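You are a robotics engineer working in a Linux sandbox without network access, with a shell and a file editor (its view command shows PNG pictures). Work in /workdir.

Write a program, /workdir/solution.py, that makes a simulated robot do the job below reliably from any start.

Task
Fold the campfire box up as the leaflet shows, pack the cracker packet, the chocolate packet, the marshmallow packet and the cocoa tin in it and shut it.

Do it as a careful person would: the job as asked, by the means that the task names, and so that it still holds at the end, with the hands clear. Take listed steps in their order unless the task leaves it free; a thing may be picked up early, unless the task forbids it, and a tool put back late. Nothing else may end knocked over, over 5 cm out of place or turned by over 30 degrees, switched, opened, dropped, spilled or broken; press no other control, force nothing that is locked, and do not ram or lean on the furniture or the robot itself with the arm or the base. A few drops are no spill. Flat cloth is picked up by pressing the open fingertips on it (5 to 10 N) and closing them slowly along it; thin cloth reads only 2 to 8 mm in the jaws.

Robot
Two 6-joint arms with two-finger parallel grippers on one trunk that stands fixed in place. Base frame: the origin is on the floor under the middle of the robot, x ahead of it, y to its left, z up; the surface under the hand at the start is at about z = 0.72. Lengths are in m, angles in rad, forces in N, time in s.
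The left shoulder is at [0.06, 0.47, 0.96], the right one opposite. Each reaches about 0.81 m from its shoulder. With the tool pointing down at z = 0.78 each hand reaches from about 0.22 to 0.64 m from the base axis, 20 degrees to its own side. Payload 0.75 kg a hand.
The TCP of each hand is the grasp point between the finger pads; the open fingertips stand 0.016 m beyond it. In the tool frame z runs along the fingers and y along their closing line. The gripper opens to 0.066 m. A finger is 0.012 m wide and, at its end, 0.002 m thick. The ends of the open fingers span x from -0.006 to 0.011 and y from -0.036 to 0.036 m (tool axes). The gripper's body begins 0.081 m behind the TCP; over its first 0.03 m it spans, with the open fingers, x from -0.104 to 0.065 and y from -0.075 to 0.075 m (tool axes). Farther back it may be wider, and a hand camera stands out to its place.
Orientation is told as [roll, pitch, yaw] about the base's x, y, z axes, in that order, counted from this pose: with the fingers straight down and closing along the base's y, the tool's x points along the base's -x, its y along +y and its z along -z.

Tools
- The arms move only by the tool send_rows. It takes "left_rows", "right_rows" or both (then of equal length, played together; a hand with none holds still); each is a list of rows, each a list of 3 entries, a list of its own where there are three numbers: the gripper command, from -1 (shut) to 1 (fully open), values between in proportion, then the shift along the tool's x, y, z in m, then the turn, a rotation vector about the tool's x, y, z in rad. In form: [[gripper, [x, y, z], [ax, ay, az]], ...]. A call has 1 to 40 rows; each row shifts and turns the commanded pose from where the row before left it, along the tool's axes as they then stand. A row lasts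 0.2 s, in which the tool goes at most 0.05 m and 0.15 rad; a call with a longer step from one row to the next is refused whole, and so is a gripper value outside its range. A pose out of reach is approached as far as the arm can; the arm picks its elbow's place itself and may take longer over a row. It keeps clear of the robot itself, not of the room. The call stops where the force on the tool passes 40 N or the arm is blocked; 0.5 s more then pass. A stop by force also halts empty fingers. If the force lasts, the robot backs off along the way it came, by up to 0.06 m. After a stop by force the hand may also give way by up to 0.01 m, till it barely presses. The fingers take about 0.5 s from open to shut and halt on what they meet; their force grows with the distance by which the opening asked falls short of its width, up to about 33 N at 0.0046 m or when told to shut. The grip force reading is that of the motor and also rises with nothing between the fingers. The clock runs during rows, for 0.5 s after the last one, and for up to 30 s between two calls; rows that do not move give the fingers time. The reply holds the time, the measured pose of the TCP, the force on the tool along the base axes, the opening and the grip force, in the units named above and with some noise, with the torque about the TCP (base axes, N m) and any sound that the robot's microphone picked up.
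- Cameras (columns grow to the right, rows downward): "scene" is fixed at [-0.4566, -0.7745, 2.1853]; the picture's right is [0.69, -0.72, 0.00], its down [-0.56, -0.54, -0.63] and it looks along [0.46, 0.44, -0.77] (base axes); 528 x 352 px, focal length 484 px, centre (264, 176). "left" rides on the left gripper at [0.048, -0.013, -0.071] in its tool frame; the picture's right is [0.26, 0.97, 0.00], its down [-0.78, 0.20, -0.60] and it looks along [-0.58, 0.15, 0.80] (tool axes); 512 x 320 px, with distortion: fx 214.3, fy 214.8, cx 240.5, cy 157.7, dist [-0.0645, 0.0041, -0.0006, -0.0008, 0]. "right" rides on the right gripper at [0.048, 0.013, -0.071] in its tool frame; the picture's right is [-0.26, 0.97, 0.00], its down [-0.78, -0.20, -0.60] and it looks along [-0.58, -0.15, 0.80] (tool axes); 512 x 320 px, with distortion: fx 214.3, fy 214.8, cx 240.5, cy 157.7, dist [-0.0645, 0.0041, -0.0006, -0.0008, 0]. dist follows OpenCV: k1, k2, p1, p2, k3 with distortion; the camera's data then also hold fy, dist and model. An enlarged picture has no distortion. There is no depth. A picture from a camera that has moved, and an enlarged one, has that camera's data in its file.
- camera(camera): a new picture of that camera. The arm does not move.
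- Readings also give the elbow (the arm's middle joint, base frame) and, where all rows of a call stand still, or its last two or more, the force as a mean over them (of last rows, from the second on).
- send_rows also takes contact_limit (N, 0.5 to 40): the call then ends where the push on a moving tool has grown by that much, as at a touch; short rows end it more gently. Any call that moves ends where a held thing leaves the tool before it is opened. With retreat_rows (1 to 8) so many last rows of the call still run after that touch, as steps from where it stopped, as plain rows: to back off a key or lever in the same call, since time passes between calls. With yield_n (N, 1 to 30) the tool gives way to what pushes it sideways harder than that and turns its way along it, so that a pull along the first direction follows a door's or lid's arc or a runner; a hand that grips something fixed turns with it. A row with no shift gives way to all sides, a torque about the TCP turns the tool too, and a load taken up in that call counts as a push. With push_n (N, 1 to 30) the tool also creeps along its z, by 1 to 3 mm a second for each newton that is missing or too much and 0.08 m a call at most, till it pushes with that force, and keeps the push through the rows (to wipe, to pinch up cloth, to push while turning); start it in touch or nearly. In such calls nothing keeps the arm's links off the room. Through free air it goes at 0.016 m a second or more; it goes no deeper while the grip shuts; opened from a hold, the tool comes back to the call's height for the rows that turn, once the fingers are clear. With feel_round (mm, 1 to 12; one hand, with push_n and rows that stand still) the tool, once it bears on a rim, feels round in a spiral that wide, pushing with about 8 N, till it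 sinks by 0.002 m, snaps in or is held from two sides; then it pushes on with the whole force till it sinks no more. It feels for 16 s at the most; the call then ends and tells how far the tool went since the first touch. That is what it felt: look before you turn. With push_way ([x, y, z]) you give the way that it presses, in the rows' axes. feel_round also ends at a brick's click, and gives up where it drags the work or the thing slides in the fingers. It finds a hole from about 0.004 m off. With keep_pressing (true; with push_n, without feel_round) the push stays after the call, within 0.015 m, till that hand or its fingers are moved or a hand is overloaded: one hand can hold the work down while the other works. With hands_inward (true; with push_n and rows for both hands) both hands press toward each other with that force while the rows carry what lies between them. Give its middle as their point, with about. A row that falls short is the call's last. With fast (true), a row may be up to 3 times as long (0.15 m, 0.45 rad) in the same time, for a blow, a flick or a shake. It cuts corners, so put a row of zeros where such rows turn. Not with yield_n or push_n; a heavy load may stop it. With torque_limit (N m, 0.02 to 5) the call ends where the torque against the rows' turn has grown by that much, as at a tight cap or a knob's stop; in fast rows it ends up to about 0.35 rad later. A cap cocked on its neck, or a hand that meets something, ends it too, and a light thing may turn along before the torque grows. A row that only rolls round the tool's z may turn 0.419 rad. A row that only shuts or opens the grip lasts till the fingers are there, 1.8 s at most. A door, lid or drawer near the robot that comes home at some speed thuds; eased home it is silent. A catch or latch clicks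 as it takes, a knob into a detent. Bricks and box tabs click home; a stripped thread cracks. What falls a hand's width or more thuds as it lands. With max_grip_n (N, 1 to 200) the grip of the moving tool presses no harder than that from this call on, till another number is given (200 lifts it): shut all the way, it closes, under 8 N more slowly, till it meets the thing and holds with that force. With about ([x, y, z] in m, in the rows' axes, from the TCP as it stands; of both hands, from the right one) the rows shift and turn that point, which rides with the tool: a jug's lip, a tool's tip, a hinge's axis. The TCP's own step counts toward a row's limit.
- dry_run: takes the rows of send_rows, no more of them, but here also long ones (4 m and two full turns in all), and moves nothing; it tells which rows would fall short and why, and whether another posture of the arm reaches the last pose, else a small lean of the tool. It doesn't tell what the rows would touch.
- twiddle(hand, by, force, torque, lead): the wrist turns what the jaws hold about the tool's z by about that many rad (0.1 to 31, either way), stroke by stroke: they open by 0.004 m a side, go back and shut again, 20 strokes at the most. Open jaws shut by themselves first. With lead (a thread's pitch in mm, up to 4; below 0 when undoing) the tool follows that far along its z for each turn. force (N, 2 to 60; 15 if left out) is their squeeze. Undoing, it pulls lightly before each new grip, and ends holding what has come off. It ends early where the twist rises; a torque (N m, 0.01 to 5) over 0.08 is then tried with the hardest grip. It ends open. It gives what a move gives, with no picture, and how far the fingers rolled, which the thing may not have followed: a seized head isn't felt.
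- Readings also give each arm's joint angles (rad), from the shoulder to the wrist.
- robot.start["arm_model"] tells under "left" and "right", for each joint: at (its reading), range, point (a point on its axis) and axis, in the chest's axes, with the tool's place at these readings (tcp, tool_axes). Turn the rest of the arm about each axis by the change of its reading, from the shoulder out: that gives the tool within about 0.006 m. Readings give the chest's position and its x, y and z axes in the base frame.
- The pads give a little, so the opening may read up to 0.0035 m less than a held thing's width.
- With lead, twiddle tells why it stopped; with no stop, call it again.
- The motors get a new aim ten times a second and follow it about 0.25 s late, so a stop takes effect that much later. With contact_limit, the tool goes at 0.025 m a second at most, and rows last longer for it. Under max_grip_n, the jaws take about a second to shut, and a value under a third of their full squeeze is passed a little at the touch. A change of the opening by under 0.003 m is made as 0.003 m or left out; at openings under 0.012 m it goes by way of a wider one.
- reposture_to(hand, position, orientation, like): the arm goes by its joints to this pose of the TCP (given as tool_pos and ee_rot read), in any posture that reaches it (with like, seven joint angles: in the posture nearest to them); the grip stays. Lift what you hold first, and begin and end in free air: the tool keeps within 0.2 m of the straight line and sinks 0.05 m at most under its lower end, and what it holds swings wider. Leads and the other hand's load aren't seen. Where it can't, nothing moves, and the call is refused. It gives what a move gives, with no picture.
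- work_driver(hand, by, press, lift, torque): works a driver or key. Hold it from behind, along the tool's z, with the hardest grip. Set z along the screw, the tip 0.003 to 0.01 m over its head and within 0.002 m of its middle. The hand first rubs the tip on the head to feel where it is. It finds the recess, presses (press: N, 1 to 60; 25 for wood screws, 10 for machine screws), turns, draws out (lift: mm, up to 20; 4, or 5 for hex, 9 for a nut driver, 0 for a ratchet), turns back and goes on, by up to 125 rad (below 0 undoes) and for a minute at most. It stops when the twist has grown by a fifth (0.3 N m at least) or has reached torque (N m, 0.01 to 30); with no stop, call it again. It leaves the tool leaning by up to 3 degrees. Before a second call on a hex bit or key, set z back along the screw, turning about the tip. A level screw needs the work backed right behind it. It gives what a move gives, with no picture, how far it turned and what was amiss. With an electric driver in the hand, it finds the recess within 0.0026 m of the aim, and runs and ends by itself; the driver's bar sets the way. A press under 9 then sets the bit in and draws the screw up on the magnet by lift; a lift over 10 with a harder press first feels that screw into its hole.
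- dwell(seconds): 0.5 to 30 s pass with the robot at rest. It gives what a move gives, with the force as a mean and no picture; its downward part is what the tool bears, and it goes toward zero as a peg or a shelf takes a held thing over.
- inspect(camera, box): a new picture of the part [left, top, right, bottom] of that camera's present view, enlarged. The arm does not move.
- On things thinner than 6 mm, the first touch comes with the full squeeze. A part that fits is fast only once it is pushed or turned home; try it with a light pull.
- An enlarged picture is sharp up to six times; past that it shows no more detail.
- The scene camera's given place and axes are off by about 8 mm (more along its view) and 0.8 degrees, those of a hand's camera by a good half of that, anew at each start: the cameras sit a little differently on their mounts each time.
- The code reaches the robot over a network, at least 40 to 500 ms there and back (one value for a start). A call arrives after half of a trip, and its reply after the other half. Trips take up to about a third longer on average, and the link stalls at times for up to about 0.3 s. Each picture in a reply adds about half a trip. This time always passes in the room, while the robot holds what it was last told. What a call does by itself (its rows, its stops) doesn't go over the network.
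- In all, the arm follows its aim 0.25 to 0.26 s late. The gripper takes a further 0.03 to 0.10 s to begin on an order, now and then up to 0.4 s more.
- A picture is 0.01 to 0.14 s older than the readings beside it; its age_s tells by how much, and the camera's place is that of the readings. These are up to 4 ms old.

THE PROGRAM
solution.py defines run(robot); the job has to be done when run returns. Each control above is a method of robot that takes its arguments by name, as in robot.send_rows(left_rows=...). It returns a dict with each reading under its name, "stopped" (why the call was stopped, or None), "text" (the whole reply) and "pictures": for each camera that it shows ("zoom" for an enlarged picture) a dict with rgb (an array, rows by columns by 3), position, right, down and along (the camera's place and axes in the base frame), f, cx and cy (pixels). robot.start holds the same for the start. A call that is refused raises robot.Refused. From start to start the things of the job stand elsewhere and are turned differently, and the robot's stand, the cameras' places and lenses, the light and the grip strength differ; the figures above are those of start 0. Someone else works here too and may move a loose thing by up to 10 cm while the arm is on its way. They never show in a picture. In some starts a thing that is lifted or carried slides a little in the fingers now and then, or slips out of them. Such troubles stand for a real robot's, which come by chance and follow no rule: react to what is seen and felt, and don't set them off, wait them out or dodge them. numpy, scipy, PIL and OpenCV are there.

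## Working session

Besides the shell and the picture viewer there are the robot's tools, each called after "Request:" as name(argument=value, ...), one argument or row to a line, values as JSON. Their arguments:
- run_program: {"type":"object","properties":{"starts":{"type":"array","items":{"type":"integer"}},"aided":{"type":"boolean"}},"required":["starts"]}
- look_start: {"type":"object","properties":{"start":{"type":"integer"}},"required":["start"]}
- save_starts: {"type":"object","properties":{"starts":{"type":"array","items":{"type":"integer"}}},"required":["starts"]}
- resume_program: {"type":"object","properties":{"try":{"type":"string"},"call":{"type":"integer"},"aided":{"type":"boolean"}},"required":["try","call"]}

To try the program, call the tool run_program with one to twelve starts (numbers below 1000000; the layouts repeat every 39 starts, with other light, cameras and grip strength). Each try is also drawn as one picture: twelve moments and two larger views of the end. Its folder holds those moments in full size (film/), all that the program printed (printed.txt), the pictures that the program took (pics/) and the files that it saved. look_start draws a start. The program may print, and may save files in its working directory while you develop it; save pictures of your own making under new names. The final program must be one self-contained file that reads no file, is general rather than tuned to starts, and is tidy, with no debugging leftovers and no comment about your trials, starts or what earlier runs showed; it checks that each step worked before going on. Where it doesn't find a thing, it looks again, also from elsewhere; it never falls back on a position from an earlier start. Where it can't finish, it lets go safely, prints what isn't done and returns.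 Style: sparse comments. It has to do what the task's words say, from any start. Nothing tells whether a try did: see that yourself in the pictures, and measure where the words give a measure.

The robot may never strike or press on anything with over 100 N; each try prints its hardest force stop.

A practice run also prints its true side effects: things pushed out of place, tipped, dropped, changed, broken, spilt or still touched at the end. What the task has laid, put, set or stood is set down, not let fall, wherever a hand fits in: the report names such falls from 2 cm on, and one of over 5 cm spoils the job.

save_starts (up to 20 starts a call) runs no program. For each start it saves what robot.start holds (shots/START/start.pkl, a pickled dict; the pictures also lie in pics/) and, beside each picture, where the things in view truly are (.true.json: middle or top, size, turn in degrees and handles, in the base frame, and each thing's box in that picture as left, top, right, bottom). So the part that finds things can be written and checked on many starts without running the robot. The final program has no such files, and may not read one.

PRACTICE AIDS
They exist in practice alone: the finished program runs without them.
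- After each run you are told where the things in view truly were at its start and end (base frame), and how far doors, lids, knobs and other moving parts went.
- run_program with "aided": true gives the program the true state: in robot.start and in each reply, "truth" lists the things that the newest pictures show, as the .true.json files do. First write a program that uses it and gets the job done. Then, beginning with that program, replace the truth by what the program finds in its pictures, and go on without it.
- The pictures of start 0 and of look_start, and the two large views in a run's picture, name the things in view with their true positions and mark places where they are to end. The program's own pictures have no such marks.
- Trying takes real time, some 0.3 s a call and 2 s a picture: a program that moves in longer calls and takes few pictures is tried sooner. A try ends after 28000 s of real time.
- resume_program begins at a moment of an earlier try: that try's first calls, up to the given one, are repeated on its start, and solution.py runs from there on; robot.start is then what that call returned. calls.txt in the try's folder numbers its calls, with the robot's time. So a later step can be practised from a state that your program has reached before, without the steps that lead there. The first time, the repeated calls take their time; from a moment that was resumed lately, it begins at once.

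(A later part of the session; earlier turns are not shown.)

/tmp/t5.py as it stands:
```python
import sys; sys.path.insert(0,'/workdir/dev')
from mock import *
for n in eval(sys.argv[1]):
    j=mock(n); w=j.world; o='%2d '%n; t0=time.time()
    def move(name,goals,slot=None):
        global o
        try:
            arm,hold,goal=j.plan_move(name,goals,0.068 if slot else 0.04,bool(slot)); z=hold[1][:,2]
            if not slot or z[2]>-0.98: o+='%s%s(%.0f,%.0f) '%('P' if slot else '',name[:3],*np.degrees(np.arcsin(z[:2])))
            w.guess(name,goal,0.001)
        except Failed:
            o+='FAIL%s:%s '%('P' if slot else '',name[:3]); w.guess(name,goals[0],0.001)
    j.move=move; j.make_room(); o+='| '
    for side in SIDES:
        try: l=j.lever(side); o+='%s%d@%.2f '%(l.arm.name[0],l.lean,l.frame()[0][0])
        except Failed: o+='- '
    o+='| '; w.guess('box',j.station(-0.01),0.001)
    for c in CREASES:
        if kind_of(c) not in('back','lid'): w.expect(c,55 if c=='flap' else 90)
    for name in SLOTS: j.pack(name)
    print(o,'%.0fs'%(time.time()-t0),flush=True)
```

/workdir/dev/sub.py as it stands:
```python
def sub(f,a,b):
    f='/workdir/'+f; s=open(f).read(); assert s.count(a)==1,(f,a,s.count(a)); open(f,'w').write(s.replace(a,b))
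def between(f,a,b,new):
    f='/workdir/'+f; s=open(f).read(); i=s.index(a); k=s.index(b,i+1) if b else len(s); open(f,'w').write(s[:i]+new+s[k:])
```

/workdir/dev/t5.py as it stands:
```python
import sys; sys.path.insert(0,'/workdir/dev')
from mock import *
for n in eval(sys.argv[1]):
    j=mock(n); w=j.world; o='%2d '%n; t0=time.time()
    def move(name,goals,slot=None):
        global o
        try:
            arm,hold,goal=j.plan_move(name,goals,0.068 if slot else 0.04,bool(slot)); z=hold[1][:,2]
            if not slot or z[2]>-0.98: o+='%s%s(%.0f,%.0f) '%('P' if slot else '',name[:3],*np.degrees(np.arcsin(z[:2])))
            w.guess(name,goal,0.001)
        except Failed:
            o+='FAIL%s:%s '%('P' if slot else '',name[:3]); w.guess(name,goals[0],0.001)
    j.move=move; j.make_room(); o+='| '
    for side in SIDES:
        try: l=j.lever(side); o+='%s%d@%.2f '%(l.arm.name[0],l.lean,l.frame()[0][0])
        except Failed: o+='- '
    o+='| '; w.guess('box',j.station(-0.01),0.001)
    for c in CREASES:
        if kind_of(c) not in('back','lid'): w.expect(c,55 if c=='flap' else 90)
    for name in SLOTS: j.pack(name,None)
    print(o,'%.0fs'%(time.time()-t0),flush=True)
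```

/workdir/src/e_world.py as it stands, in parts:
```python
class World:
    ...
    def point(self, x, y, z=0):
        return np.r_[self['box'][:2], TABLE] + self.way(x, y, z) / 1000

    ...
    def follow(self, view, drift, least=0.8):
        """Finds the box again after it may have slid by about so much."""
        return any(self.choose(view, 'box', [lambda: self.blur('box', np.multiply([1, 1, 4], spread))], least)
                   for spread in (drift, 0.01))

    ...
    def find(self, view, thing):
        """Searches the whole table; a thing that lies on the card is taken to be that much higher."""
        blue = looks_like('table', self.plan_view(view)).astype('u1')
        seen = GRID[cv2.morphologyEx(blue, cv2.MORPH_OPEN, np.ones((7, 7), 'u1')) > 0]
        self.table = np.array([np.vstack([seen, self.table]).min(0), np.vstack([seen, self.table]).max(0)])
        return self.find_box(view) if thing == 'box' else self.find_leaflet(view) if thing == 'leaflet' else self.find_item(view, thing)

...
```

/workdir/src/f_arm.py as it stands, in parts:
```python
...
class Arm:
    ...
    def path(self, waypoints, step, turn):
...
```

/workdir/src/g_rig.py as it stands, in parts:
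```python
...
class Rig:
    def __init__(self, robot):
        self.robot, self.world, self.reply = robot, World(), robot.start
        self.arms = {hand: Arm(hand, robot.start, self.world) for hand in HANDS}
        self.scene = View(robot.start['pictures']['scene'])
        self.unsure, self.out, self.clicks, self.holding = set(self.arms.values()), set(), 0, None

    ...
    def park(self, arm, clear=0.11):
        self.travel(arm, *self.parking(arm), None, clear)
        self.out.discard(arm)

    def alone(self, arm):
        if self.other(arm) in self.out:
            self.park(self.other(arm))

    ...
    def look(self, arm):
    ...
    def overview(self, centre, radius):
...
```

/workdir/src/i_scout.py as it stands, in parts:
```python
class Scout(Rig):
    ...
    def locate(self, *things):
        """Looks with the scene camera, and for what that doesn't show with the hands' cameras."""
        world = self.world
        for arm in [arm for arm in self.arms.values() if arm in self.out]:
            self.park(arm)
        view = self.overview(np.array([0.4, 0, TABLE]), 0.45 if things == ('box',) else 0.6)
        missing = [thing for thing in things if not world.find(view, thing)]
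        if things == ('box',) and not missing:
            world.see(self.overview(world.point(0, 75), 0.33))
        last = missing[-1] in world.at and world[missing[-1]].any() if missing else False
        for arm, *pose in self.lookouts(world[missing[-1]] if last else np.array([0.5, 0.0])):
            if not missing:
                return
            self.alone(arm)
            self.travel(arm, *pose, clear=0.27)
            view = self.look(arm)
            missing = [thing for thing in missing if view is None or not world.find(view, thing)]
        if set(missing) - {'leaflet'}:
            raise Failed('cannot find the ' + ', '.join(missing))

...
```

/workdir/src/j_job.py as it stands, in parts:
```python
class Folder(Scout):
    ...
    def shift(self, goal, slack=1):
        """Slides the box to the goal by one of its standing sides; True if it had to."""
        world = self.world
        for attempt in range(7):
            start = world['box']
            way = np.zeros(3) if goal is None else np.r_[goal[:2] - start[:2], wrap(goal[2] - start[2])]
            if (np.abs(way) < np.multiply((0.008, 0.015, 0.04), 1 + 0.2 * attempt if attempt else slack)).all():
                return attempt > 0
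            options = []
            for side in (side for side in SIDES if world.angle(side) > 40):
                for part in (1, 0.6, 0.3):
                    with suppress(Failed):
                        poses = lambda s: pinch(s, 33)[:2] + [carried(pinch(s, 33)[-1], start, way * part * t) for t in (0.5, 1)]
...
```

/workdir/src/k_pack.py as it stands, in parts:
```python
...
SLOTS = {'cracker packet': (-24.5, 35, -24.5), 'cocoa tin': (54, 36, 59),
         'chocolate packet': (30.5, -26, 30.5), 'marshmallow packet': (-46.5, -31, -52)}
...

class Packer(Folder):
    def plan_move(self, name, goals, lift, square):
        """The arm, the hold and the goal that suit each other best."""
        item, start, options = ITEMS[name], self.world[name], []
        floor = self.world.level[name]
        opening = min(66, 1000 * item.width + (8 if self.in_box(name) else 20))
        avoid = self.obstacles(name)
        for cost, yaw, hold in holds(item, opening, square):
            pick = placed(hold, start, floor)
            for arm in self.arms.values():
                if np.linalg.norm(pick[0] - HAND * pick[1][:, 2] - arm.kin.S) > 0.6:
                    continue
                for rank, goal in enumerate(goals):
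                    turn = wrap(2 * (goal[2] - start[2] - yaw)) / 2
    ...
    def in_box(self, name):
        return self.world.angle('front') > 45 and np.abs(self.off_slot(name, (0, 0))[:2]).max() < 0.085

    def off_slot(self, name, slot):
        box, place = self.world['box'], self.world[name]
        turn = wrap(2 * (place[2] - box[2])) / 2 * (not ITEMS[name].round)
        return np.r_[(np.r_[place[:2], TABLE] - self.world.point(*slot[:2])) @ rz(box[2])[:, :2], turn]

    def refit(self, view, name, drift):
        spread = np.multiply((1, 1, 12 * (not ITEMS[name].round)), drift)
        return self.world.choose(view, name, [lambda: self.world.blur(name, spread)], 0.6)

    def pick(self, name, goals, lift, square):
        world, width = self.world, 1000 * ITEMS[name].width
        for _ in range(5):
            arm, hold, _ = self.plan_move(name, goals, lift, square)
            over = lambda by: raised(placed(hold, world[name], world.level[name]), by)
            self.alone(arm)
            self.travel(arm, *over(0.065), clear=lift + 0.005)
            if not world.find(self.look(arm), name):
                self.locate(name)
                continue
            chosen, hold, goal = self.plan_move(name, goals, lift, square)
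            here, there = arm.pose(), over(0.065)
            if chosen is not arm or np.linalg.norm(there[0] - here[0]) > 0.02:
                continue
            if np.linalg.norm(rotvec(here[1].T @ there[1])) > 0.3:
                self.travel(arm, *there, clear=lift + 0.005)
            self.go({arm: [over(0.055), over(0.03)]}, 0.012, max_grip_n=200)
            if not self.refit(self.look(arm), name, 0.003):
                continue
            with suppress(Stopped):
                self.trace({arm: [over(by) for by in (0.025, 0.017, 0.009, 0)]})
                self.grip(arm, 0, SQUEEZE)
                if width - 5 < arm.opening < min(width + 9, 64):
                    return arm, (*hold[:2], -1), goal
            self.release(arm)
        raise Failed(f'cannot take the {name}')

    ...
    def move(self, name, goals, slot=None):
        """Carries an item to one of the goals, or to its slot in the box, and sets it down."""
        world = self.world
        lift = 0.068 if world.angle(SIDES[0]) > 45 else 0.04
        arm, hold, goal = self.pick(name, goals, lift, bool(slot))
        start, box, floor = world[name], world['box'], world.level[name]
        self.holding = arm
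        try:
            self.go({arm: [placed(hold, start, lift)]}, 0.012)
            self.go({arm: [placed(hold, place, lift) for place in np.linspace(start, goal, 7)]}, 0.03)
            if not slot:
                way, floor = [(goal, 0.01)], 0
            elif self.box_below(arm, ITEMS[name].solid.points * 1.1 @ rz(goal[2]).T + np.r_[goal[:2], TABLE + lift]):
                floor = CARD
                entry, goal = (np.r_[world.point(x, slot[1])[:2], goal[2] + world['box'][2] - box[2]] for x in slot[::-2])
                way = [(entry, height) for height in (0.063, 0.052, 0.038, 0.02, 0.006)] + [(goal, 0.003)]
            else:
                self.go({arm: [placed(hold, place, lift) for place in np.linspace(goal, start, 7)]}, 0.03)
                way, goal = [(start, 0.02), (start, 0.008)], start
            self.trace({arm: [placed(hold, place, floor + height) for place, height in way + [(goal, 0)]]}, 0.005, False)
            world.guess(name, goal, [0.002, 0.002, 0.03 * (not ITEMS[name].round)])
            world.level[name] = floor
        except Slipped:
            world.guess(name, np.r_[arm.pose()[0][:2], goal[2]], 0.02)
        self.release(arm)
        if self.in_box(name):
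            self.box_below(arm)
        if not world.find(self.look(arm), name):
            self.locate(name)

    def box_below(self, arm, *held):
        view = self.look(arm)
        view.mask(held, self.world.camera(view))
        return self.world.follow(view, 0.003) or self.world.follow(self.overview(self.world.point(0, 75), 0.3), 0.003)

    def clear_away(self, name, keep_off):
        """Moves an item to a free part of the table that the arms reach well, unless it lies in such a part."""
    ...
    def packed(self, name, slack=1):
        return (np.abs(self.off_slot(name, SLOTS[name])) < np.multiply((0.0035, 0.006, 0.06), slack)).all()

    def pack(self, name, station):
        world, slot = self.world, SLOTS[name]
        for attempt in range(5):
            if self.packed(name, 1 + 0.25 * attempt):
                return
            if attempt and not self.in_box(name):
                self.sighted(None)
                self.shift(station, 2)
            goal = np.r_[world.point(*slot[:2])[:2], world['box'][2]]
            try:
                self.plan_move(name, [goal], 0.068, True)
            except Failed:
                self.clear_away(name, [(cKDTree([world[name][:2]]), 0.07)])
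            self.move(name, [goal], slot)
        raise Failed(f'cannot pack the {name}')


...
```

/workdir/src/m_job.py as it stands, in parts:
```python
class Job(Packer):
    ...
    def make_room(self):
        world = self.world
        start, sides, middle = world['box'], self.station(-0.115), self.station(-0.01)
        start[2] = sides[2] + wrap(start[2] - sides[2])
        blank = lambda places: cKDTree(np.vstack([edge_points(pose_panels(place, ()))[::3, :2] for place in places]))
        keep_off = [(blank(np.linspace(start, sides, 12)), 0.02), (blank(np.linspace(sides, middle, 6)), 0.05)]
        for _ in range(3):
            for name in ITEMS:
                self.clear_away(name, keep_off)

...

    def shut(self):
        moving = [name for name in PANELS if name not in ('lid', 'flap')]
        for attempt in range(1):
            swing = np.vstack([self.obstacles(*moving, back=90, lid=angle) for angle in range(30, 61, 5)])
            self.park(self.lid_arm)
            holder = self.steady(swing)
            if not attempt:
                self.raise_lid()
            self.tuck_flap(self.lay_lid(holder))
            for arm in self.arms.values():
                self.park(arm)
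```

```bash
cd /workdir; cat runs/077_start13/out.txt | sed -E 's/ (lbe|rbe|ls|rs|lfe|rfe|fw|iw|wt|front|top|inner)=[-0-9]+//g' | sed '1,/CHECKPOINT fill/{/^#[0-9]* [0-9]* \(trace\|travel\|pick\|move\)/d}' | cut -c1-220
```

```text
  VIEW 740 right ok n70 1.00 cracker packet err[3 4 1] | lf=51 llw=89 b[-3 -2 -0]
  VIEW 742 right ok n67 1.00 cracker packet err[3 5 1] | lf=51 llw=89 b[-3 -2 0]
#747 grip o52.5 S6 Fz4 lf=51 llw=89 b[-3 -2 0]  
#749 grip o37.4 S0 Fz0 lf=51 llw=89 b[-3 -2 0]  
  VIEW 753 right ok n50 1.00 cracker packet err[3 3 0] | lf=51 llw=89 b[-3 -2 0]
  VIEW 754 scene ok n303 1.00 flap=51 lw=88 rw=95 | lf=51 llw=89 b[-2 -1 -0]
  VIEW 758 right ok n58 1.00 cracker packet err[1 1 0] | lf=51 llw=89 b[-2 -1 -0]
  VIEW 760 right ok n73 1.00 cracker packet err[3 4 0] | lf=51 llw=89 b[-2 -1 -0]
#765 grip o52.5 S5 Fz2 lf=51 llw=89 b[-2 -1 -0]  
  VIEW 768 right ok n26 1.00 flap=51 lw=88 rw=95 | b[-2 -1 -0]
#776 grip o57.7 S0 Fz2 b[-2 -1 -0]  
  VIEW 780 right ok n40 1.00 flap=51 lw=88 rw=95 | b[-2 -1 -0]
  VIEW 781 right ok n57 0.97 cracker packet err[1 2 0] | b[-2 -1 -0]
  VIEW 784 left ok n40 1.00 cocoa tin err[1 3 46] | lf=51 llw=89 rlw=95 b[-2 -1 -0]
  VIEW 786 left ok n54 1.00 cocoa tin err[1 3 46] | lf=51 llw=89 rlw=95 b[-2 -1 -0]
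#791 grip o43.8 S6 Fz1 lf=51 llw=89 rlw=95 b[-2 -1 -0]  
  VIEW 794 left ok n73 0.99 flap=51 lw=88 rw=95 | rlw=95 b[-2 -1 0]
#802 grip o48.7 S0 Fz-1 b[-2 -1 0]  
  VIEW 806 left ok n75 0.97 flap=51 lw=88 rw=95 | b[-2 -1 -0]
  VIEW 807 left ok n41 0.91 cocoa tin err[1 3 -77] | b[-2 -1 -0]
  VIEW 810 right ok n63 1.00 chocolate packet err[3 2 1] | lf=51 llw=89 b[-2 -1 -0]
  VIEW 812 right ok n63 1.00 chocolate packet err[3 2 1] | lf=51 llw=89 b[-2 -1 -0]
#817 grip o39.7 S4 Fz2 lf=51 llw=89 b[-2 -1 -0]  
  VIEW 820 right ok n25 1.00 flap=51 lw=88 rw=95 | b[-1 -0 -0]
#828 grip o44.7 S0 Fz3 b[-1 -0 -0]  
  VIEW 832 right ok n34 1.00 flap=51 lw=88 rw=95 | b[-2 -1 -0]
  VIEW 833 right ok n72 1.00 chocolate packet err[1 2 0] | b[-2 -1 -0]
  VIEW 836 left ok n68 1.00 marshmallow packet err[2 2 0] | lf=51 llw=89 rlw=95 b[-2 -1 -0]
  VIEW 838 left ok n68 1.00 marshmallow packet err[1 2 0] | lf=51 llw=89 rlw=95 b[-2 -1 -0]
#843 grip o54.8 S6 Fz5 lf=51 llw=89 rlw=95 b[-2 -1 -0]  
#848 grip o59.7 S0 Fz-0 lf=51 llw=89 rlw=95 b[-2 -1 -0]  
  VIEW 852 left ok n68 1.00 marshmallow packet err[1 2 1] | lf=51 llw=89 rlw=95 b[-2 -1 -0]
  VIEW 854 left ok n47 1.00 marshmallow packet err[1 2 1] | lf=51 llw=89 rlw=95 b[-2 -1 -0]
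  VIEW 856 left ok n67 1.00 marshmallow packet err[1 3 1] | lf=51 llw=89 rlw=95 b[-2 -1 -0]
#861 grip o51.3 S5 Fz4 lf=51 llw=89 rlw=95 b[-2 -1 -0]  
  VIEW 864 left ok n32 1.00 flap=51 lw=88 rw=95 | llw=89 b[-0 -3 -0]
#872 grip o57.1 S0 Fz-2 llw=89 b[-0 -3 -0]  
  VIEW 876 left ok n49 1.00 flap=50 lw=88 rw=95 | llw=89 b[-0 -3 0]
  VIEW 877 left ok n27 0.82 marshmallow packet err[7 5 -89] | llw=89 b[0 -3 0]
  VIEW 880 right ok n34 0.81 marshmallow packet err[2 5 -2] | llw=89 b[0 -3 0]
  VIEW 883 right ok n43 0.74 marshmallow packet err[5 2 0] | llw=89 b[0 -3 0]
#888 grip o51.0 S6 Fz4 b[0 -3 0]  
  VIEW 891 right ok n64 1.00 flap=50 lw=88 rw=95 | llw=89 b[-2 -1 -0]
#899 grip o56.0 S0 Fz3 b[-2 -1 -0]  
  VIEW 903 right ok n67 1.00 flap=50 lw=88 rw=95 | llw=89 b[-2 -1 0]
  VIEW 904 right ok n41 0.69 marshmallow packet err[4 1 1] | llw=89 b[-2 -1 0]
  VIEW 906 right ok n88 1.00 flap=50 lw=88 rw=95 | lf=51 b[-1 -1 -0]
  VIEW 908 scene ok n31 0.97 cracker packet err[3 2 0] | lf=51 llw=89 b[-2 -1 -0]
  VIEW 909 scene ok n30 0.94 cocoa tin err[2 3 -77] | lf=51 llw=89 b[-2 -1 -0]
  VIEW 910 scene ok n38 0.97 chocolate packet err[2 4 0] | lf=51 llw=89 b[-2 -1 -0]
  VIEW 911 scene BAD n0 0.00 marshmallow packet err[4 1 1] | lf=51 llw=89 b[-2 -1 -0]
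  VIEW 919 right BAD n27 0.53 marshmallow packet err[4 1 1] | lf=51 llw=89 b[-2 -1 -0]
  VIEW 922 left BAD n9 0.23 marshmallow packet err[4 1 1] | lf=51 llw=89 rlw=95 b[-2 -1 -0]
  VIEW 925 right BAD n0 0.00 marshmallow packet err[4 1 1] | lf=51 llw=89 b[-2 -1 -0]
  VIEW 933 right BAD n18 0.82 marshmallow packet err[4 1 1] | lf=51 llw=89 b[-2 -1 -0]
Traceback (most recent call last):
  File "/workdir/dev/H.py", line 84, in guard
    try: f()
         ~^^
  File "solution.py", line 7, in <lambda>
    j=start(robot,'075_start13/ck_crease_lid.pkl'); j.holding=None; guard(lambda:job(j,STEPS[6:]))
                                                                                 ~~~^^^^^^^^^^^^^
  File "solution.py", line 12, in job
    getattr(j,step)(); checkpoint(step); print('NOTE real',time.strftime('%H:%M:%S'))
    ~~~~~~~~~~~~~~~^^
  File "/workdir/src/m_job.py", line 77, in fill
    self.locate(name)
    ~~~~~~~~~~~^^^^^^
  File "/workdir/src/i_scout.py", line 61, in locate
    raise Failed('cannot find the ' + ', '.join(missing))
S.Failed: cannot find the marshmallow packet
```

```bash
cd /workdir; ls runs/077_start13/ov | tr '\n' ' ' | tail -c 700; sed -n '/^#843/,/^#849/p' runs/077_start13/out.txt | cut -c1-200;  python - <<'E'
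import cv2,numpy as np,glob
d='/workdir/runs/077_start13/ov/'
ims=[cv2.imread(d+f) for f in ('877_marshmallow.png','904_marshmallow.png','906_box.png','911_marshmallow.png','919_marshmallow.png','933_marshmallow.png')]
ims=[cv2.resize(i,(762,480)) for i in ims]
cv2.imwrite('/tmp/m.png',np.vstack([np.hstack(ims[:2]),np.hstack(ims[2:4]),np.hstack(ims[4:])]))
E
```

```text
cracker.png 742_cracker.png 753_cracker.png 754_box.png 758_cracker.png 760_cracker.png 768_box.png 780_box.png 781_cracker.png 784_cocoa.png 786_cocoa.png 794_box.png 806_box.png 807_cocoa.png 810_chocolate.png 812_chocolate.png 820_box.png 832_box.png 833_chocolate.png 836_marshmallow.png 838_marshmallow.png 852_marshmallow.png 854_marshmallow.png 856_marshmallow.png 864_box.png 876_box.png 877_marshmallow.png 880_marshmallow.png 883_marshmallow.png 891_box.png 903_box.png 904_marshmallow.png 906_box.png 908_cracker.png 909_cocoa.png 910_chocolate.png 911.pkl 911_marshmallow.png 919.pkl 919_marshmallow.png 922.pkl 922_marshmallow.png 925.pkl 925_marshmallow.png 933.pkl 933_marshmallow.png #843 grip o54.8 S6 Fz5 lbe=84 lf=51 llw=89 rbe=89 rlw=95 rs=90 b[-2 -1 -0]  
#844 1742 move l[267 348 78] e[-0.8 -3.1 -2.4] F[3 -1 -5] o54 lbe=84 lf=51 llw=89 rbe=89 rlw=95 rs=90 b[-2 -1 -0]  
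#845 1746 move l[31 458 79] e[-1.4 -2.3 -1.0] F[7 -0 -3] o54 lbe=84 lf=51 llw=89 rbe=89 rlw=95 b[-2 -1 -0]  
#846 1748 trace l[30 459 21] e[-2.3 -1.1 -1.1] F[-0 0 2] o54 lbe=84 lf=51 llw=89 rbe=89 rlw=95 b[-2 -1 -0]  
#847 1749 trace l[33 459 13] e[-1.2 -1.2 0.5] F[-6 1 10] o54 lbe=84 lf=51 llw=89 rbe=89 rlw=95 b[-2 -1 -0]  
#848 grip o59.7 S0 Fz-0 lbe=84 lf=51 llw=89 rbe=89 rlw=95 b[-2 -1 -0]  
#849 1753 trace l[31 458 21] e[-1.5 -0.9 -2.4] F[6 1 -7] o60 lbe=84 lf=51 llw=89 rbe=89 rlw=95 b[-2 -1 -0]  
```

View /tmp/m.png

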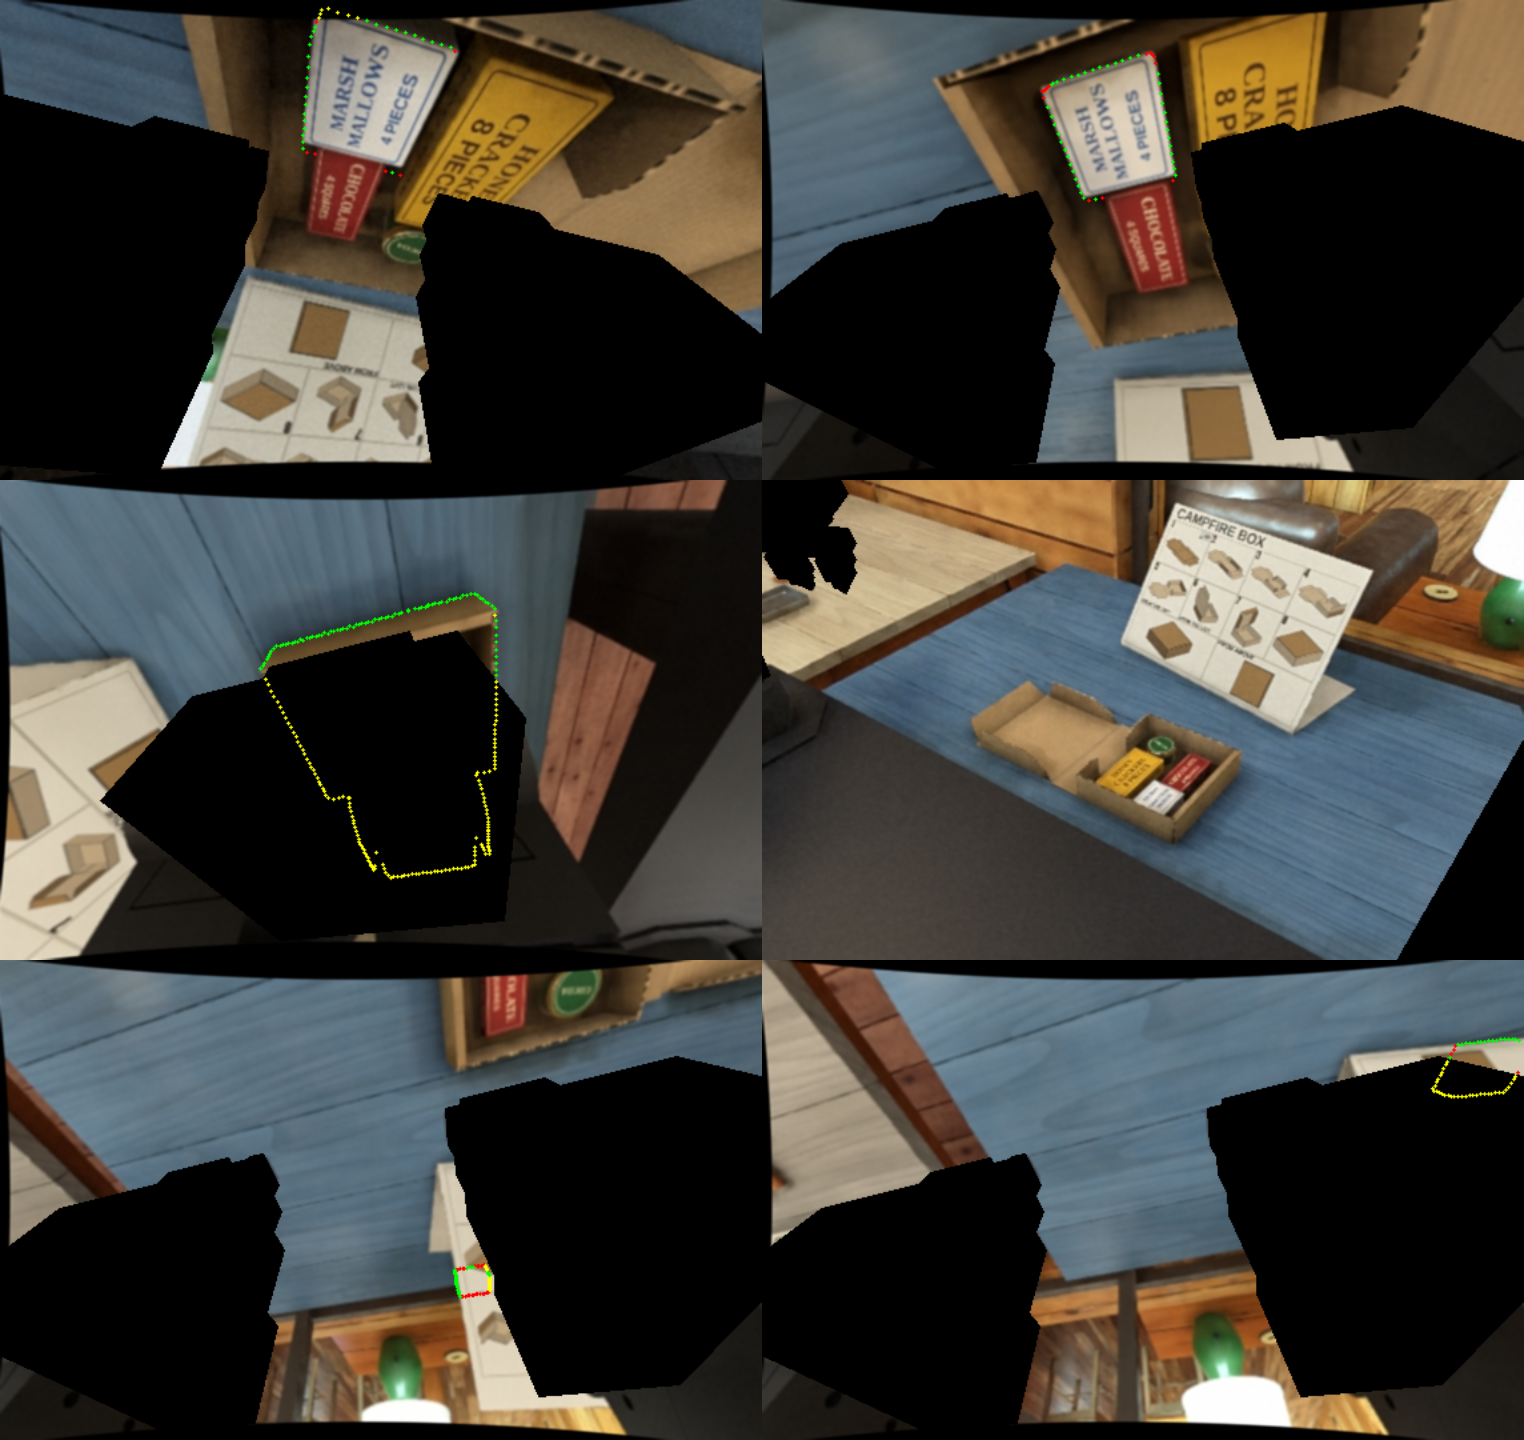

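```bash
cd /workdir; python - <<'E'
import sys; sys.path.insert(0,'/workdir/dev')
from sub import *
sub('src/k_pack.py',"""        if self.in_box(name):
            self.box_below(arm)
        if not world.find(self.look(arm), name):
            self.locate(name)
""","""        self.stock.pop(name, None)
        if self.in_box(name):
            self.box_below(arm)
        view = self.look(arm)
        if name not in self.take_stock(view) and not world.find(view, name):
            self.locate(name)

    def take_stock(self, view):
        \"\"\"Notes how far off their slots the items lie that show in the box, and gives their names.\"\"\"
        seen = [name for name in SLOTS if self.in_box(name) and self.refit(view, name, 0.003)]
        self.stock.update({name: self.off_slot(name, SLOTS[name]) for name in seen})
        return seen
""")
sub('src/k_pack.py',"""        return (np.abs(self.off_slot(name, SLOTS[name])) < np.multiply((0.0035, 0.006, 0.06), slack)).all()""",
"""        off = self.stock.get(name, self.off_slot(name, SLOTS[name]))
        return (np.abs(off) < np.multiply((0.004, 0.007, 0.07), slack)).all()""")
sub('src/k_pack.py',"""            if self.packed(name, 1 + 0.25 * attempt):
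                return
""","""            if self.packed(name, slack + 0.15 * attempt):
                return
""")
sub('src/k_pack.py',"def pack(self, name, station):","def pack(self, name, station, slack):")
sub('src/k_pack.py',"for attempt in range(5):\n            if self.packed","for attempt in range(7):\n            if self.packed")
sub('src/k_pack.py',"""            if not world.find(self.look(arm), name):
                self.locate(name)
                continue
""","""            view = self.look(arm)
            if not (self.in_box(name) and self.refit(view, name, 0.004) or world.find(view, name)):
                self.locate(name)
                continue
""")
sub('src/k_pack.py',"""class Packer(Folder):
""","""class Packer(Folder):
    def __init__(self, robot):
        super().__init__(robot)
        self.stock, self.holding = {}, None

""")
sub('src/g_rig.py',"self.unsure, self.out, self.clicks, self.holding = set(self.arms.values()), set(), 0, None","self.unsure, self.out, self.clicks = set(self.arms.values()), set(), 0")
sub('src/g_rig.py',"""    def alone(self, arm):
""","""    def park_all(self):
        for arm in [arm for arm in self.arms.values() if arm in self.out]:
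            self.park(arm)

    def alone(self, arm):
""")
sub('src/i_scout.py',"""        for arm in [arm for arm in self.arms.values() if arm in self.out]:
            self.park(arm)
""","""        self.park_all()
""")
between('src/m_job.py',"        for _ in range(3):\n            for name in SLOTS:","    def shut(self):","""        for slack in (1, 1.5):
            for name in SLOTS:
                self.pack(name, station, slack)
            self.park_all()
            view = self.overview(world.point(0, 75), 0.3)
            if world.follow(view, 0.003):
                self.take_stock(view)
            if all(self.packed(name, 1.5) for name in SLOTS):
                return

""")
sub('src/m_job.py',"""            for arm in self.arms.values():
                self.park(arm)
""","""            self.park_all()
""")
E
sed -i 's/j.pack(name,None)/j.pack(name,None,1)/' dev/t5.py
sed -i "s/j.holding=None;/j.holding=None; j.stock={};/" solution.py
```

```text
(no output)
```

Request:
resume_program(
  try="075_start13",
  call=737,
  aided=true,
)

```text
start 13: the program ran to its end; ended at 1889 s after 184 calls; force stops 0; side effects: none; picture: runs/078_start13/film.png
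truly, at the start (base frame, m): campfire box middle [0.466, 0.004, 0.721], turned -3.0 degrees; cracker packet middle [0.642, -0.325, 0.734], turned 53.0 degrees; campfire box inside top [0.466, 0.006, 0.723], turned -3.0 degrees; chocolate packet middle [0.383, -0.306, 0.729], turned -78.0 degrees; marshmallow packet middle [0.656, 0.338, 0.734], turned -101.0 degrees; cocoa tin middle [0.354, 0.445, 0.734], turned -46.0 degrees; campfire box left front ear middle [0.344, -0.102, 0.721], turned to -0.0 degrees (shut 90.0, open 0.0); campfire box inner wall middle [0.457, -0.164, 0.721], turned to -0.0 degrees (shut 90.0, open 0.0); campfire box wall top middle [0.459, -0.136, 0.721], turned to -0.0 degrees (shut 90.0, open 0.0); campfire box front wall middle [0.46, -0.107, 0.721], turned to -0.0 degrees (shut 90.0, open 0.0); campfire box left back ear middle [0.356, 0.122, 0.721], turned to 0.0 degrees (shut 90.0, open 0.0); campfire box left side middle [0.35, 0.01, 0.721], turned to 0.0 degrees (shut 90.0, open 0.0); campfire box left lid wing middle [0.372, 0.231, 0.721], turned to 0.0 degrees (shut 90.0, open 0.0); campfire box right front ear middle [0.577, -0.114, 0.721], turned to -0.0 degrees (shut 90.0, open 0.0); campfire box back wall middle [0.472, 0.116, 0.721], turned to -0.0 degrees (shut 90.0, open 0.0); campfire box lid middle [0.478, 0.222, 0.721], turned to 0.0 degrees (shut 90.0, open 0.0)
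truly, at the end (base frame, m): campfire box middle [0.412, -0.057, 0.721], turned 1.0 degrees; cracker packet middle [0.385, -0.002, 0.737], turned 3.0 degrees; campfire box inside top [0.412, -0.055, 0.723], turned 1.0 degrees; chocolate packet middle [0.448, -0.047, 0.732], turned 6.0 degrees; marshmallow packet middle [0.366, -0.061, 0.737], turned -179.0 degrees; cocoa tin middle [0.469, 0.004, 0.737], turned -100.0 degrees; campfire box wall top middle [0.413, -0.14, 0.771], turned to 94.1 degrees (shut 90.0, open 0.0); campfire box front wall middle [0.413, -0.143, 0.747], turned to 89.5 degrees (shut 90.0, open 0.0)
truly, parts that move: campfire box left front ear turns from 90 (shut) to 0 (open) degrees: -0 at the start, -0 to 89.6 on the way, 89.6 at the end; campfire box inner wall turns from 90 (shut) to 0 (open) degrees: -0 at the start, -0 to 89.5 on the way, 85.1 at the end; campfire box wall top turns from 90 (shut) to 0 (open) degrees: -0 at the start, -0 to 94.6 on the way, 94.1 at the end; campfire box front wall turns from 90 (shut) to 0 (open) degrees: -0 at the start, -0 to 90.6 on the way, 89.5 at the end; campfire box left back ear turns from 90 (shut) to 0 (open) degrees: 0 at the start, 0 to 90.4 on the way, 88.6 at the end; campfire box left side turns from 90 (shut) to 0 (open) degrees: 0 at the start, 0 to 89.9 on the way, 89.9 at the end; campfire box left lid wing turns from 90 (shut) to 0 (open) degrees: 0 at the start, 0 to 89.2 on the way, 89 at the end; campfire box right front ear turns from 90 (shut) to 0 (open) degrees: -0 at the start, -0 to 89.6 on the way, 89.6 at the end
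```

```bash
cd /workdir; cat runs/078_start13/out.txt | sed -E 's/ (lbe|rbe|ls|rs|lfe|rfe|fw|iw|wt|front|top|inner)=[-0-9]+//g' | sed '1,/CHECKPOINT fill/{/^#[0-9]* [0-9]* \(trace\|travel\|pick\|move\)/d}' | sed '1,/CHECKPOINT fill/{/ ok n.. [01].[09]/d}' | cut -c1-220
```

```text
#747 grip o52.5 S6 Fz3 lf=51 llw=89 b[-3 -2 -0]  
#758 grip o58.3 S0 Fz-1 b[-2 -1 -0]  
#773 grip o44.1 S7 Fz3 lf=51 llw=89 rlw=95 b[-2 -1 -0]  
#784 grip o49.9 S0 Fz2 b[-3 -2 -0]  
#799 grip o39.7 S7 Fz3 lf=51 llw=89 b[-3 -2 -0]  
#810 grip o45.8 S0 Fz3 b[-2 -1 -0]  
  VIEW 815 right BAD n18 0.95 cocoa tin err[2 3 45] | rlw=95 b[-3 -2 0]
#825 grip o55.4 S4 Fz2 lf=51 llw=89 rlw=95 b[-2 -2 0]  
#828 grip o44.1 S0 Fz-0 lf=51 llw=89 rlw=95 b[-2 -2 0]  
  VIEW 832 left BAD n0 0.00 cracker packet err[1 2 1] | lf=51 llw=89 rlw=95 b[-2 -2 0]
  VIEW 832 left BAD n0 0.00 cocoa tin err[1 3 45] | lf=51 llw=89 rlw=95 b[-2 -2 0]
  VIEW 832 left BAD n0 0.00 chocolate packet err[2 4 0] | lf=51 llw=89 rlw=95 b[-2 -2 0]
#843 grip o51.0 S7 Fz2 lf=51 llw=89 rlw=95 b[-2 -2 0]  
#854 grip o56.0 S0 Fz-0 llw=89 b[-2 -5 -0]  
  VIEW 859 left ok n44 0.88 cracker packet err[3 2 0] | llw=89 b[-0 -4 0]
  VIEW 859 left BAD n19 0.86 cocoa tin err[2 3 44] | llw=89 b[-0 -4 0]
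  VIEW 861 scene ok n303 1.00 flap=50 lw=88 rw=95 | lf=51 llw=89 b[-3 -3 -0]
  VIEW 861 scene BAD n9 0.64 marshmallow packet err[1 3 1] | lf=51 llw=89 b[-3 -3 -0]
CHECKPOINT fill 861
NOTE real 16:22:55
#862 1779 travel:park l[-82 597 211] e[-0.2 -0.7 1.0] F[4 0 0] o56 lf=51 llw=89 b[-3 -3 -0]  
#863 1784 travel:steady r A[-3.8 63.9 -40.9] B[-3.8 63.9] o0.0 S26 F[0 0 3] T-0.00 rlw=95 b[-3 -3 -0]  
  VIEW 864 right ok n66 1.00 flap=51 lw=88 rw=95 | rlw=95 b[-1 -4 -1]
#865 1785 trace r A[-3.7 59.1 -40.8] B[-3.7 59.1] o0.0 S26 F[4 5 3] T0.06 rlw=95 b[-1 -4 -1]  
#866 1786 trace r A[-4.3 56.6 -40.8] B[-4.3 56.6] o0.0 S25 F[2 4 3] T0.12 rlw=95 b[-1 -4 -1]  
#867 1788 steady r A[-6.3 53.6 -41.3] B[-6.3 53.6] o0.0 S26 F[5 2 26] T-0.02 rlw=95 b[-0 -3 -1]  
#868 1792 travel:raise_lid l A[239.6 61.1 -39.3] B[266.1 39.4] o34.2 S0 F[1 -3 4] T-0.11 lf=51 llw=89 rlw=95 b[-0 -3 -1]  
  VIEW 869 left ok n60 1.00 flap=51 lw=88 rw=95 | lf=51 llw=89 rlw=95 b[-4 -1 -0]
#870 1795 raise_lid l A[217.7 33.6 -39.2] B[244.2 12.0] o34.2 S0 F[1 -3 4] T-0.15 lf=51 llw=89 rlw=95 b[-4 -1 -0]  
#871 grip A[229.4 22.8] B[230.9 21.5] o2.0 S33 Fz2 lf=52 llw=89 rlw=95 b[-4 -1 -0]  
#872 1803 raise_lid l A[188.8 134.2 -9.2] B[191.0 133.9] o2.3 S14 F[-4 9 -2] T0.18 l=4 lf=50 llw=89 rlw=95 b[-4 -1 -0]  
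#873 1805 raise_lid l A[189.3 162.9 -15.4] B[237.7 149.5] o50.2 S0 F[-1 0 -4] T-0.10 l=-2 lf=50 llw=89 rlw=95 b[-4 -1 -0]  
#874 1809 travel:lay_lid l A[255.8 41.1 -43.9] B[255.8 41.1] o0.0 S25 F[-0 -4 4] T-0.13 l=-2 lf=50 llw=89 rlw=95 b[-4 -1 -0]  
#875 1812 trace l A[199.8 10.5 -43.8] B[199.8 10.5] o0.0 S25 F[3 -4 4] T-0.15 bw=13 l=-1 lf=51 llw=89 rlw=95 b[-4 -1 -0]  
#876 1813 trace l A[193.8 25.7 -43.7] B[193.8 25.7] o0.0 S26 F[-0 4 -6] T-0.05 bw=17 lf=51 llw=89 rlw=95 b[-4 -1 -0]  
#877 1815 trace l A[180.1 58.2 -44.0] B[180.1 58.2] o0.0 S26 F[0 4 -6] T-0.15 bw=24 l=3 lf=51 llw=89 rlw=95 b[-4 -1 -0]  
#878 1817 trace l A[161.2 90.4 -44.0] B[161.2 90.4] o0.0 S25 F[0 0 -6] T0.03 bw=32 l=6 lf=51 llw=89 rlw=95 b[-4 -1 -0]  
#879 1818 trace l A[137.4 120.3 -44.2] B[137.4 120.3] o0.0 S25 F[1 -0 -7] T-0.06 bw=40 l=8 lf=51 llw=89 rlw=95 b[-4 -1 -0]  
#880 1820 trace l A[104.1 148.5 -43.9] B[104.1 148.5] o0.0 S25 F[0 1 -5] T-0.16 bw=50 l=11 lf=51 llw=89 rlw=95 b[-4 -1 -0]  
#881 1822 trace l A[64.2 168.9 -44.0] B[64.2 168.9] o0.0 S25 F[4 -5 0] T-0.08 bw=62 l=11 lf=51 llw=89 rlw=95 b[-4 -0 -0]  
#882 1824 trace l A[36.4 152.6 -44.2] B[54.3 135.2] o24.9 S0 F[3 -5 2] T-0.06 bw=72 l=10 lf=51 llw=89 rlw=95 b[-4 -0 -0]  
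#883 1825 trace l A[17.9 130.5 -43.9] B[53.8 95.9] o49.9 S0 F[4 -4 4] T-0.05 bw=79 l=9 lf=51 llw=89 rlw=95 b[-4 -0 -0]  
#884 1827 trace l A[3.6 107.8 -43.9] B[51.0 62.2] o65.8 S0 F[5 -4 3] T-0.14 bw=86 l=8 llw=89 rlw=95 b[-4 -0 -0]  
#885 1828 trace l A[-11.9 107.2 -43.9] B[35.3 61.8] o65.5 S0 F[7 -5 3] T-0.20 bw=90 l=15 llw=89 rlw=95 b[-4 -0 -0]  
#886 1829 trace l A[-22.5 104.9 -43.8] B[25.0 59.4] o65.8 S0 F[7 -4 3] T-0.14 bw=90 l=25 llw=89 rlw=95 b[-4 -0 -0]  
#887 1830 trace l A[-31.9 99.7 -43.7] B[15.6 54.2] o65.8 S0 F[6 -4 4] T-0.14 bw=90 l=36 llw=89 rlw=95 b[-4 -0 -0]  
#888 1831 trace l A[-39.4 94.4 -43.7] B[8.1 49.0] o65.8 S0 F[7 -2 4] T-0.12 bw=90 l=44 lf=51 llw=89 rlw=95 b[-4 -0 -0]  
#889 1832 trace l A[-43.8 90.2 -43.9] B[3.6 44.6] o65.8 S0 F[6 -2 4] T-0.15 bw=90 l=50 lf=51 llw=89 rlw=95 b[-4 -0 -0]  
#890 1833 trace l A[-45.3 85.6 -43.9] B[2.4 39.7] o66.1 S0 F[12 -5 8] T0.18 bw=90 l=54 lf=51 llw=89 rlw=95 b[-4 -0 -0]  
#891 1836 lay_lid r[-1 -157 81] e[-0.6 -0.1 -5.1] F[6 3 -6] o40 bw=57 l=28 llw=89 rlw=95 b[-2 -99 -0 t4]  
#892 1837 trace l A[-46.7 80.6 -44.0] B[0.7 34.9] o65.8 S0 F[4 -6 3] T0.03 bw=51 l=27 llw=89 rlw=95 b[-2 -99 -0 t5]  
#893 1838 trace l A[-46.4 76.0 -44.2] B[0.8 30.1] o65.8 S0 F[3 -2 4] T-0.05 bw=50 l=26 llw=89 rlw=95 b[-3 -99 -0 t5]  
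#894 1839 trace l A[-46.0 73.6 -44.5] B[0.9 27.5] o65.8 S0 F[0 2 3] T-0.01 bw=50 l=26 llw=89 rlw=95 b[-3 -99 -0 t5]  
#895 1840 trace l A[-43.5 70.3 -44.3] B[3.6 24.4] o65.8 S0 F[-1 2 1] T-0.02 bw=48 l=26 llw=89 rlw=95 b[-3 -99 -0 t5]  
  VIEW 896 right BAD n15 0.44 back=89 lid=66 flap=51 lw=88 rw=95 | bw=48 l=26 llw=89 rlw=95 b[-3 -99 -0 t5]
#897 1841 trace l A[-44.7 71.9 -43.9] B[2.6 26.2] o65.8 S0 F[3 -2 -1] T-0.08 bw=49 l=26 llw=89 rlw=95 b[-3 -99 -0 t5]  
#898 1842 trace l A[-44.9 71.9 -43.7] B[2.7 26.4] o65.8 S0 F[-0 1 -5] T-0.17 bw=49 l=26 llw=89 rlw=95 b[-3 -99 -0 t5]  
#899 1844 tuck_flap r[6 -104 126] e[6.3 -5.6 -1.9] F[-7 -8 2] o0 bw=88 l=40 lf=51 llw=89 rlw=95 b[6 -60 -1 t28]  
#900 1846 trace r[9 -99 105] e[8.9 -11.1 -3.4] F[-5 -9 3] o0 l A[-42.3 73.7 -43.8] B[5.0 28.3] o65.5 S0 F[1 2 -6] T-0.12 bw=90 l=49 lf=51 llw=89 rlw=95 b[10 -43 -2 t19]  
#901 1847 trace r[-7 -76 97] e[-0.8 1.1 -3.6] F[-6 -4 2] o0 l A[-46.5 74.3 -44.0] B[1.0 28.3] o66.1 S1 F[-3 4 -2] T-0.01 bw=84 l=44 lf=52 llw=89 rlw=95 b[3 -38 -2]  
#902 1848 trace r[-5 -73 90] e[-4.0 4.9 -2.5] F[-7 -6 1] o0 l A[-50.9 75.5 -44.6] B[-4.0 29.3] o65.8 S0 F[6 -6 6] T0.03 bw=86 l=40 lf=59 llw=89 rlw=95 b[3 -40 -1]  
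#903 1849 trace r[-2 -70 85] e[-4.8 7.4 -1.8] F[-6 -6 2] o0 l A[-50.8 75.8 -45.0] B[-4.0 29.1] o66.1 S0 F[1 0 6] T0.06 bw=86 l=40 lf=70 llw=89 rlw=95 b[4 -41 -0]  
#904 1850 trace r[-2 -68 83] e[-5.9 8.6 -1.0] F[-6 -6 3] o0 l A[-48.6 74.8 -45.3] B[-2.1 27.8] o66.1 S0 F[1 0 8] T-0.06 bw=83 l=42 lf=71 llw=89 rlw=95 b[4 -41 -0]  
#905 1851 trace r[-1 -67 83] e[-6.6 11.3 -0.2] F[-3 -3 1] o0 l A[-47.7 74.8 -45.5] B[-1.4 27.6] o66.1 S0 F[5 -4 13] T-0.21 bw=82 l=44 lf=70 llw=89 rlw=95 b[4 -41 -0]  
#906 1852 trace r[-1 -75 73] e[-7.4 7.8 -2.2] F[1 -2 4] o0 l A[-50.6 73.7 -45.9] B[-4.6 26.3] o66.1 S0 F[6 -6 12] T-0.23 bw=84 l=45 lf=73 llw=89 rlw=95 b[4 -41 -0]  
#907 1853 trace r[1 -78 67] e[-5.6 5.7 -1.7] F[-1 -4 5] o0 l A[-50.6 72.8 -46.3] B[-4.9 25.1] o66.1 S0 F[9 -9 17] T-0.39 bw=82 l=49 lf=74 llw=89 rlw=95 b[6 -43 -0]  
#908 1854 trace r[4 -80 61] e[-2.0 2.9 -0.1] F[-0 -6 5] o0 l A[-49.0 71.1 -46.3] B[-3.3 23.4] o66.1 S1 F[12 -11 19] T-0.54 bw=79 l=55 lf=72 llw=89 b[7 -44 -0]  
#909 1854 trace r[5 -81 58] e[1.9 1.0 4.4] F[-2 -12 13] o0 l A[-48.0 70.3 -46.5] B[-2.5 22.5] o66.1 S0 F[8 -3 18] T-0.69 bw=77 l=58 lf=71 b[8 -44 1]  
#910 1856 trace r[6 -82 57] e[6.5 -2.1 7.0] F[-2 -9 18] o0 l A[-47.7 69.9 -46.3] B[-2.1 22.1] o66.1 S0 F[0 -1 16] T-0.51 bw=77 l=59 lf=70 b[8 -43 1]  
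#911 1858 tuck_flap r[3 -65 97] e[3.3 -3.5 -3.7] F[-7 -7 1] o0 bw=82 l=41 lf=59 llw=89 rlw=94 b[8 -43 1]  
#912 1860 trace r[3 -64 76] e[2.9 -3.1 0.3] F[-1 -5 9] o0 bw=80 l=46 lf=79 llw=89 rlw=94 b[9 -44 1]  
#913 1861 trace r[7 -63 70] e[9.2 -3.6 9.3] F[-5 -11 18] o0 bw=71 l=58 lf=78 llw=89 b[10 -45 -0]  
#914 1862 trace r[10 -59 70] e[17.0 -1.2 21.3] F[-6 -14 28] o0 bw=70 l=58 lf=79 llw=89 rlw=94 b[10 -45 -0]  
#915 1863 trace r[12 -57 69] e[23.7 2.4 28.4] F[-2 -14 36] o0 bw=70 l=58 lf=80 llw=89 rlw=94 b[11 -45 -0]  
#916 1864 trace r[10 -59 69] e[22.0 3.8 28.2] F[6 -2 19] o0 bw=70 l=58 lf=80 llw=89 rlw=94 b[11 -45 -0]  
#917 1866 withdraw l A[-9.9 88.1 -44.4] B[37.1 42.1] o65.8 S0 F[-4 6 -6] T0.03 bw=71 l=58 lf=80 llw=89 rlw=94 b[11 -45 -0]  
#919 1878 lift_off r[9 -62 84] e[0.2 1.1 -2.8] F[0 1 -5] o0 bw=73 l=54 lf=63 llw=89 rlw=94 b[12 -42 -0]  
#920 1883 travel:park l[-84 598 211] e[-0.1 -0.2 1.2] F[5 1 0] o66 bw=73 l=52 lf=63 llw=89 rlw=94 b[12 -42 -0]  
#921 1889 travel:park r[108 -519 206] e[0.9 -1.2 -3.8] F[8 -2 -1] o0 b[12 -42 -0]  
CHECKPOINT shut 921
NOTE real 16:26:17
```

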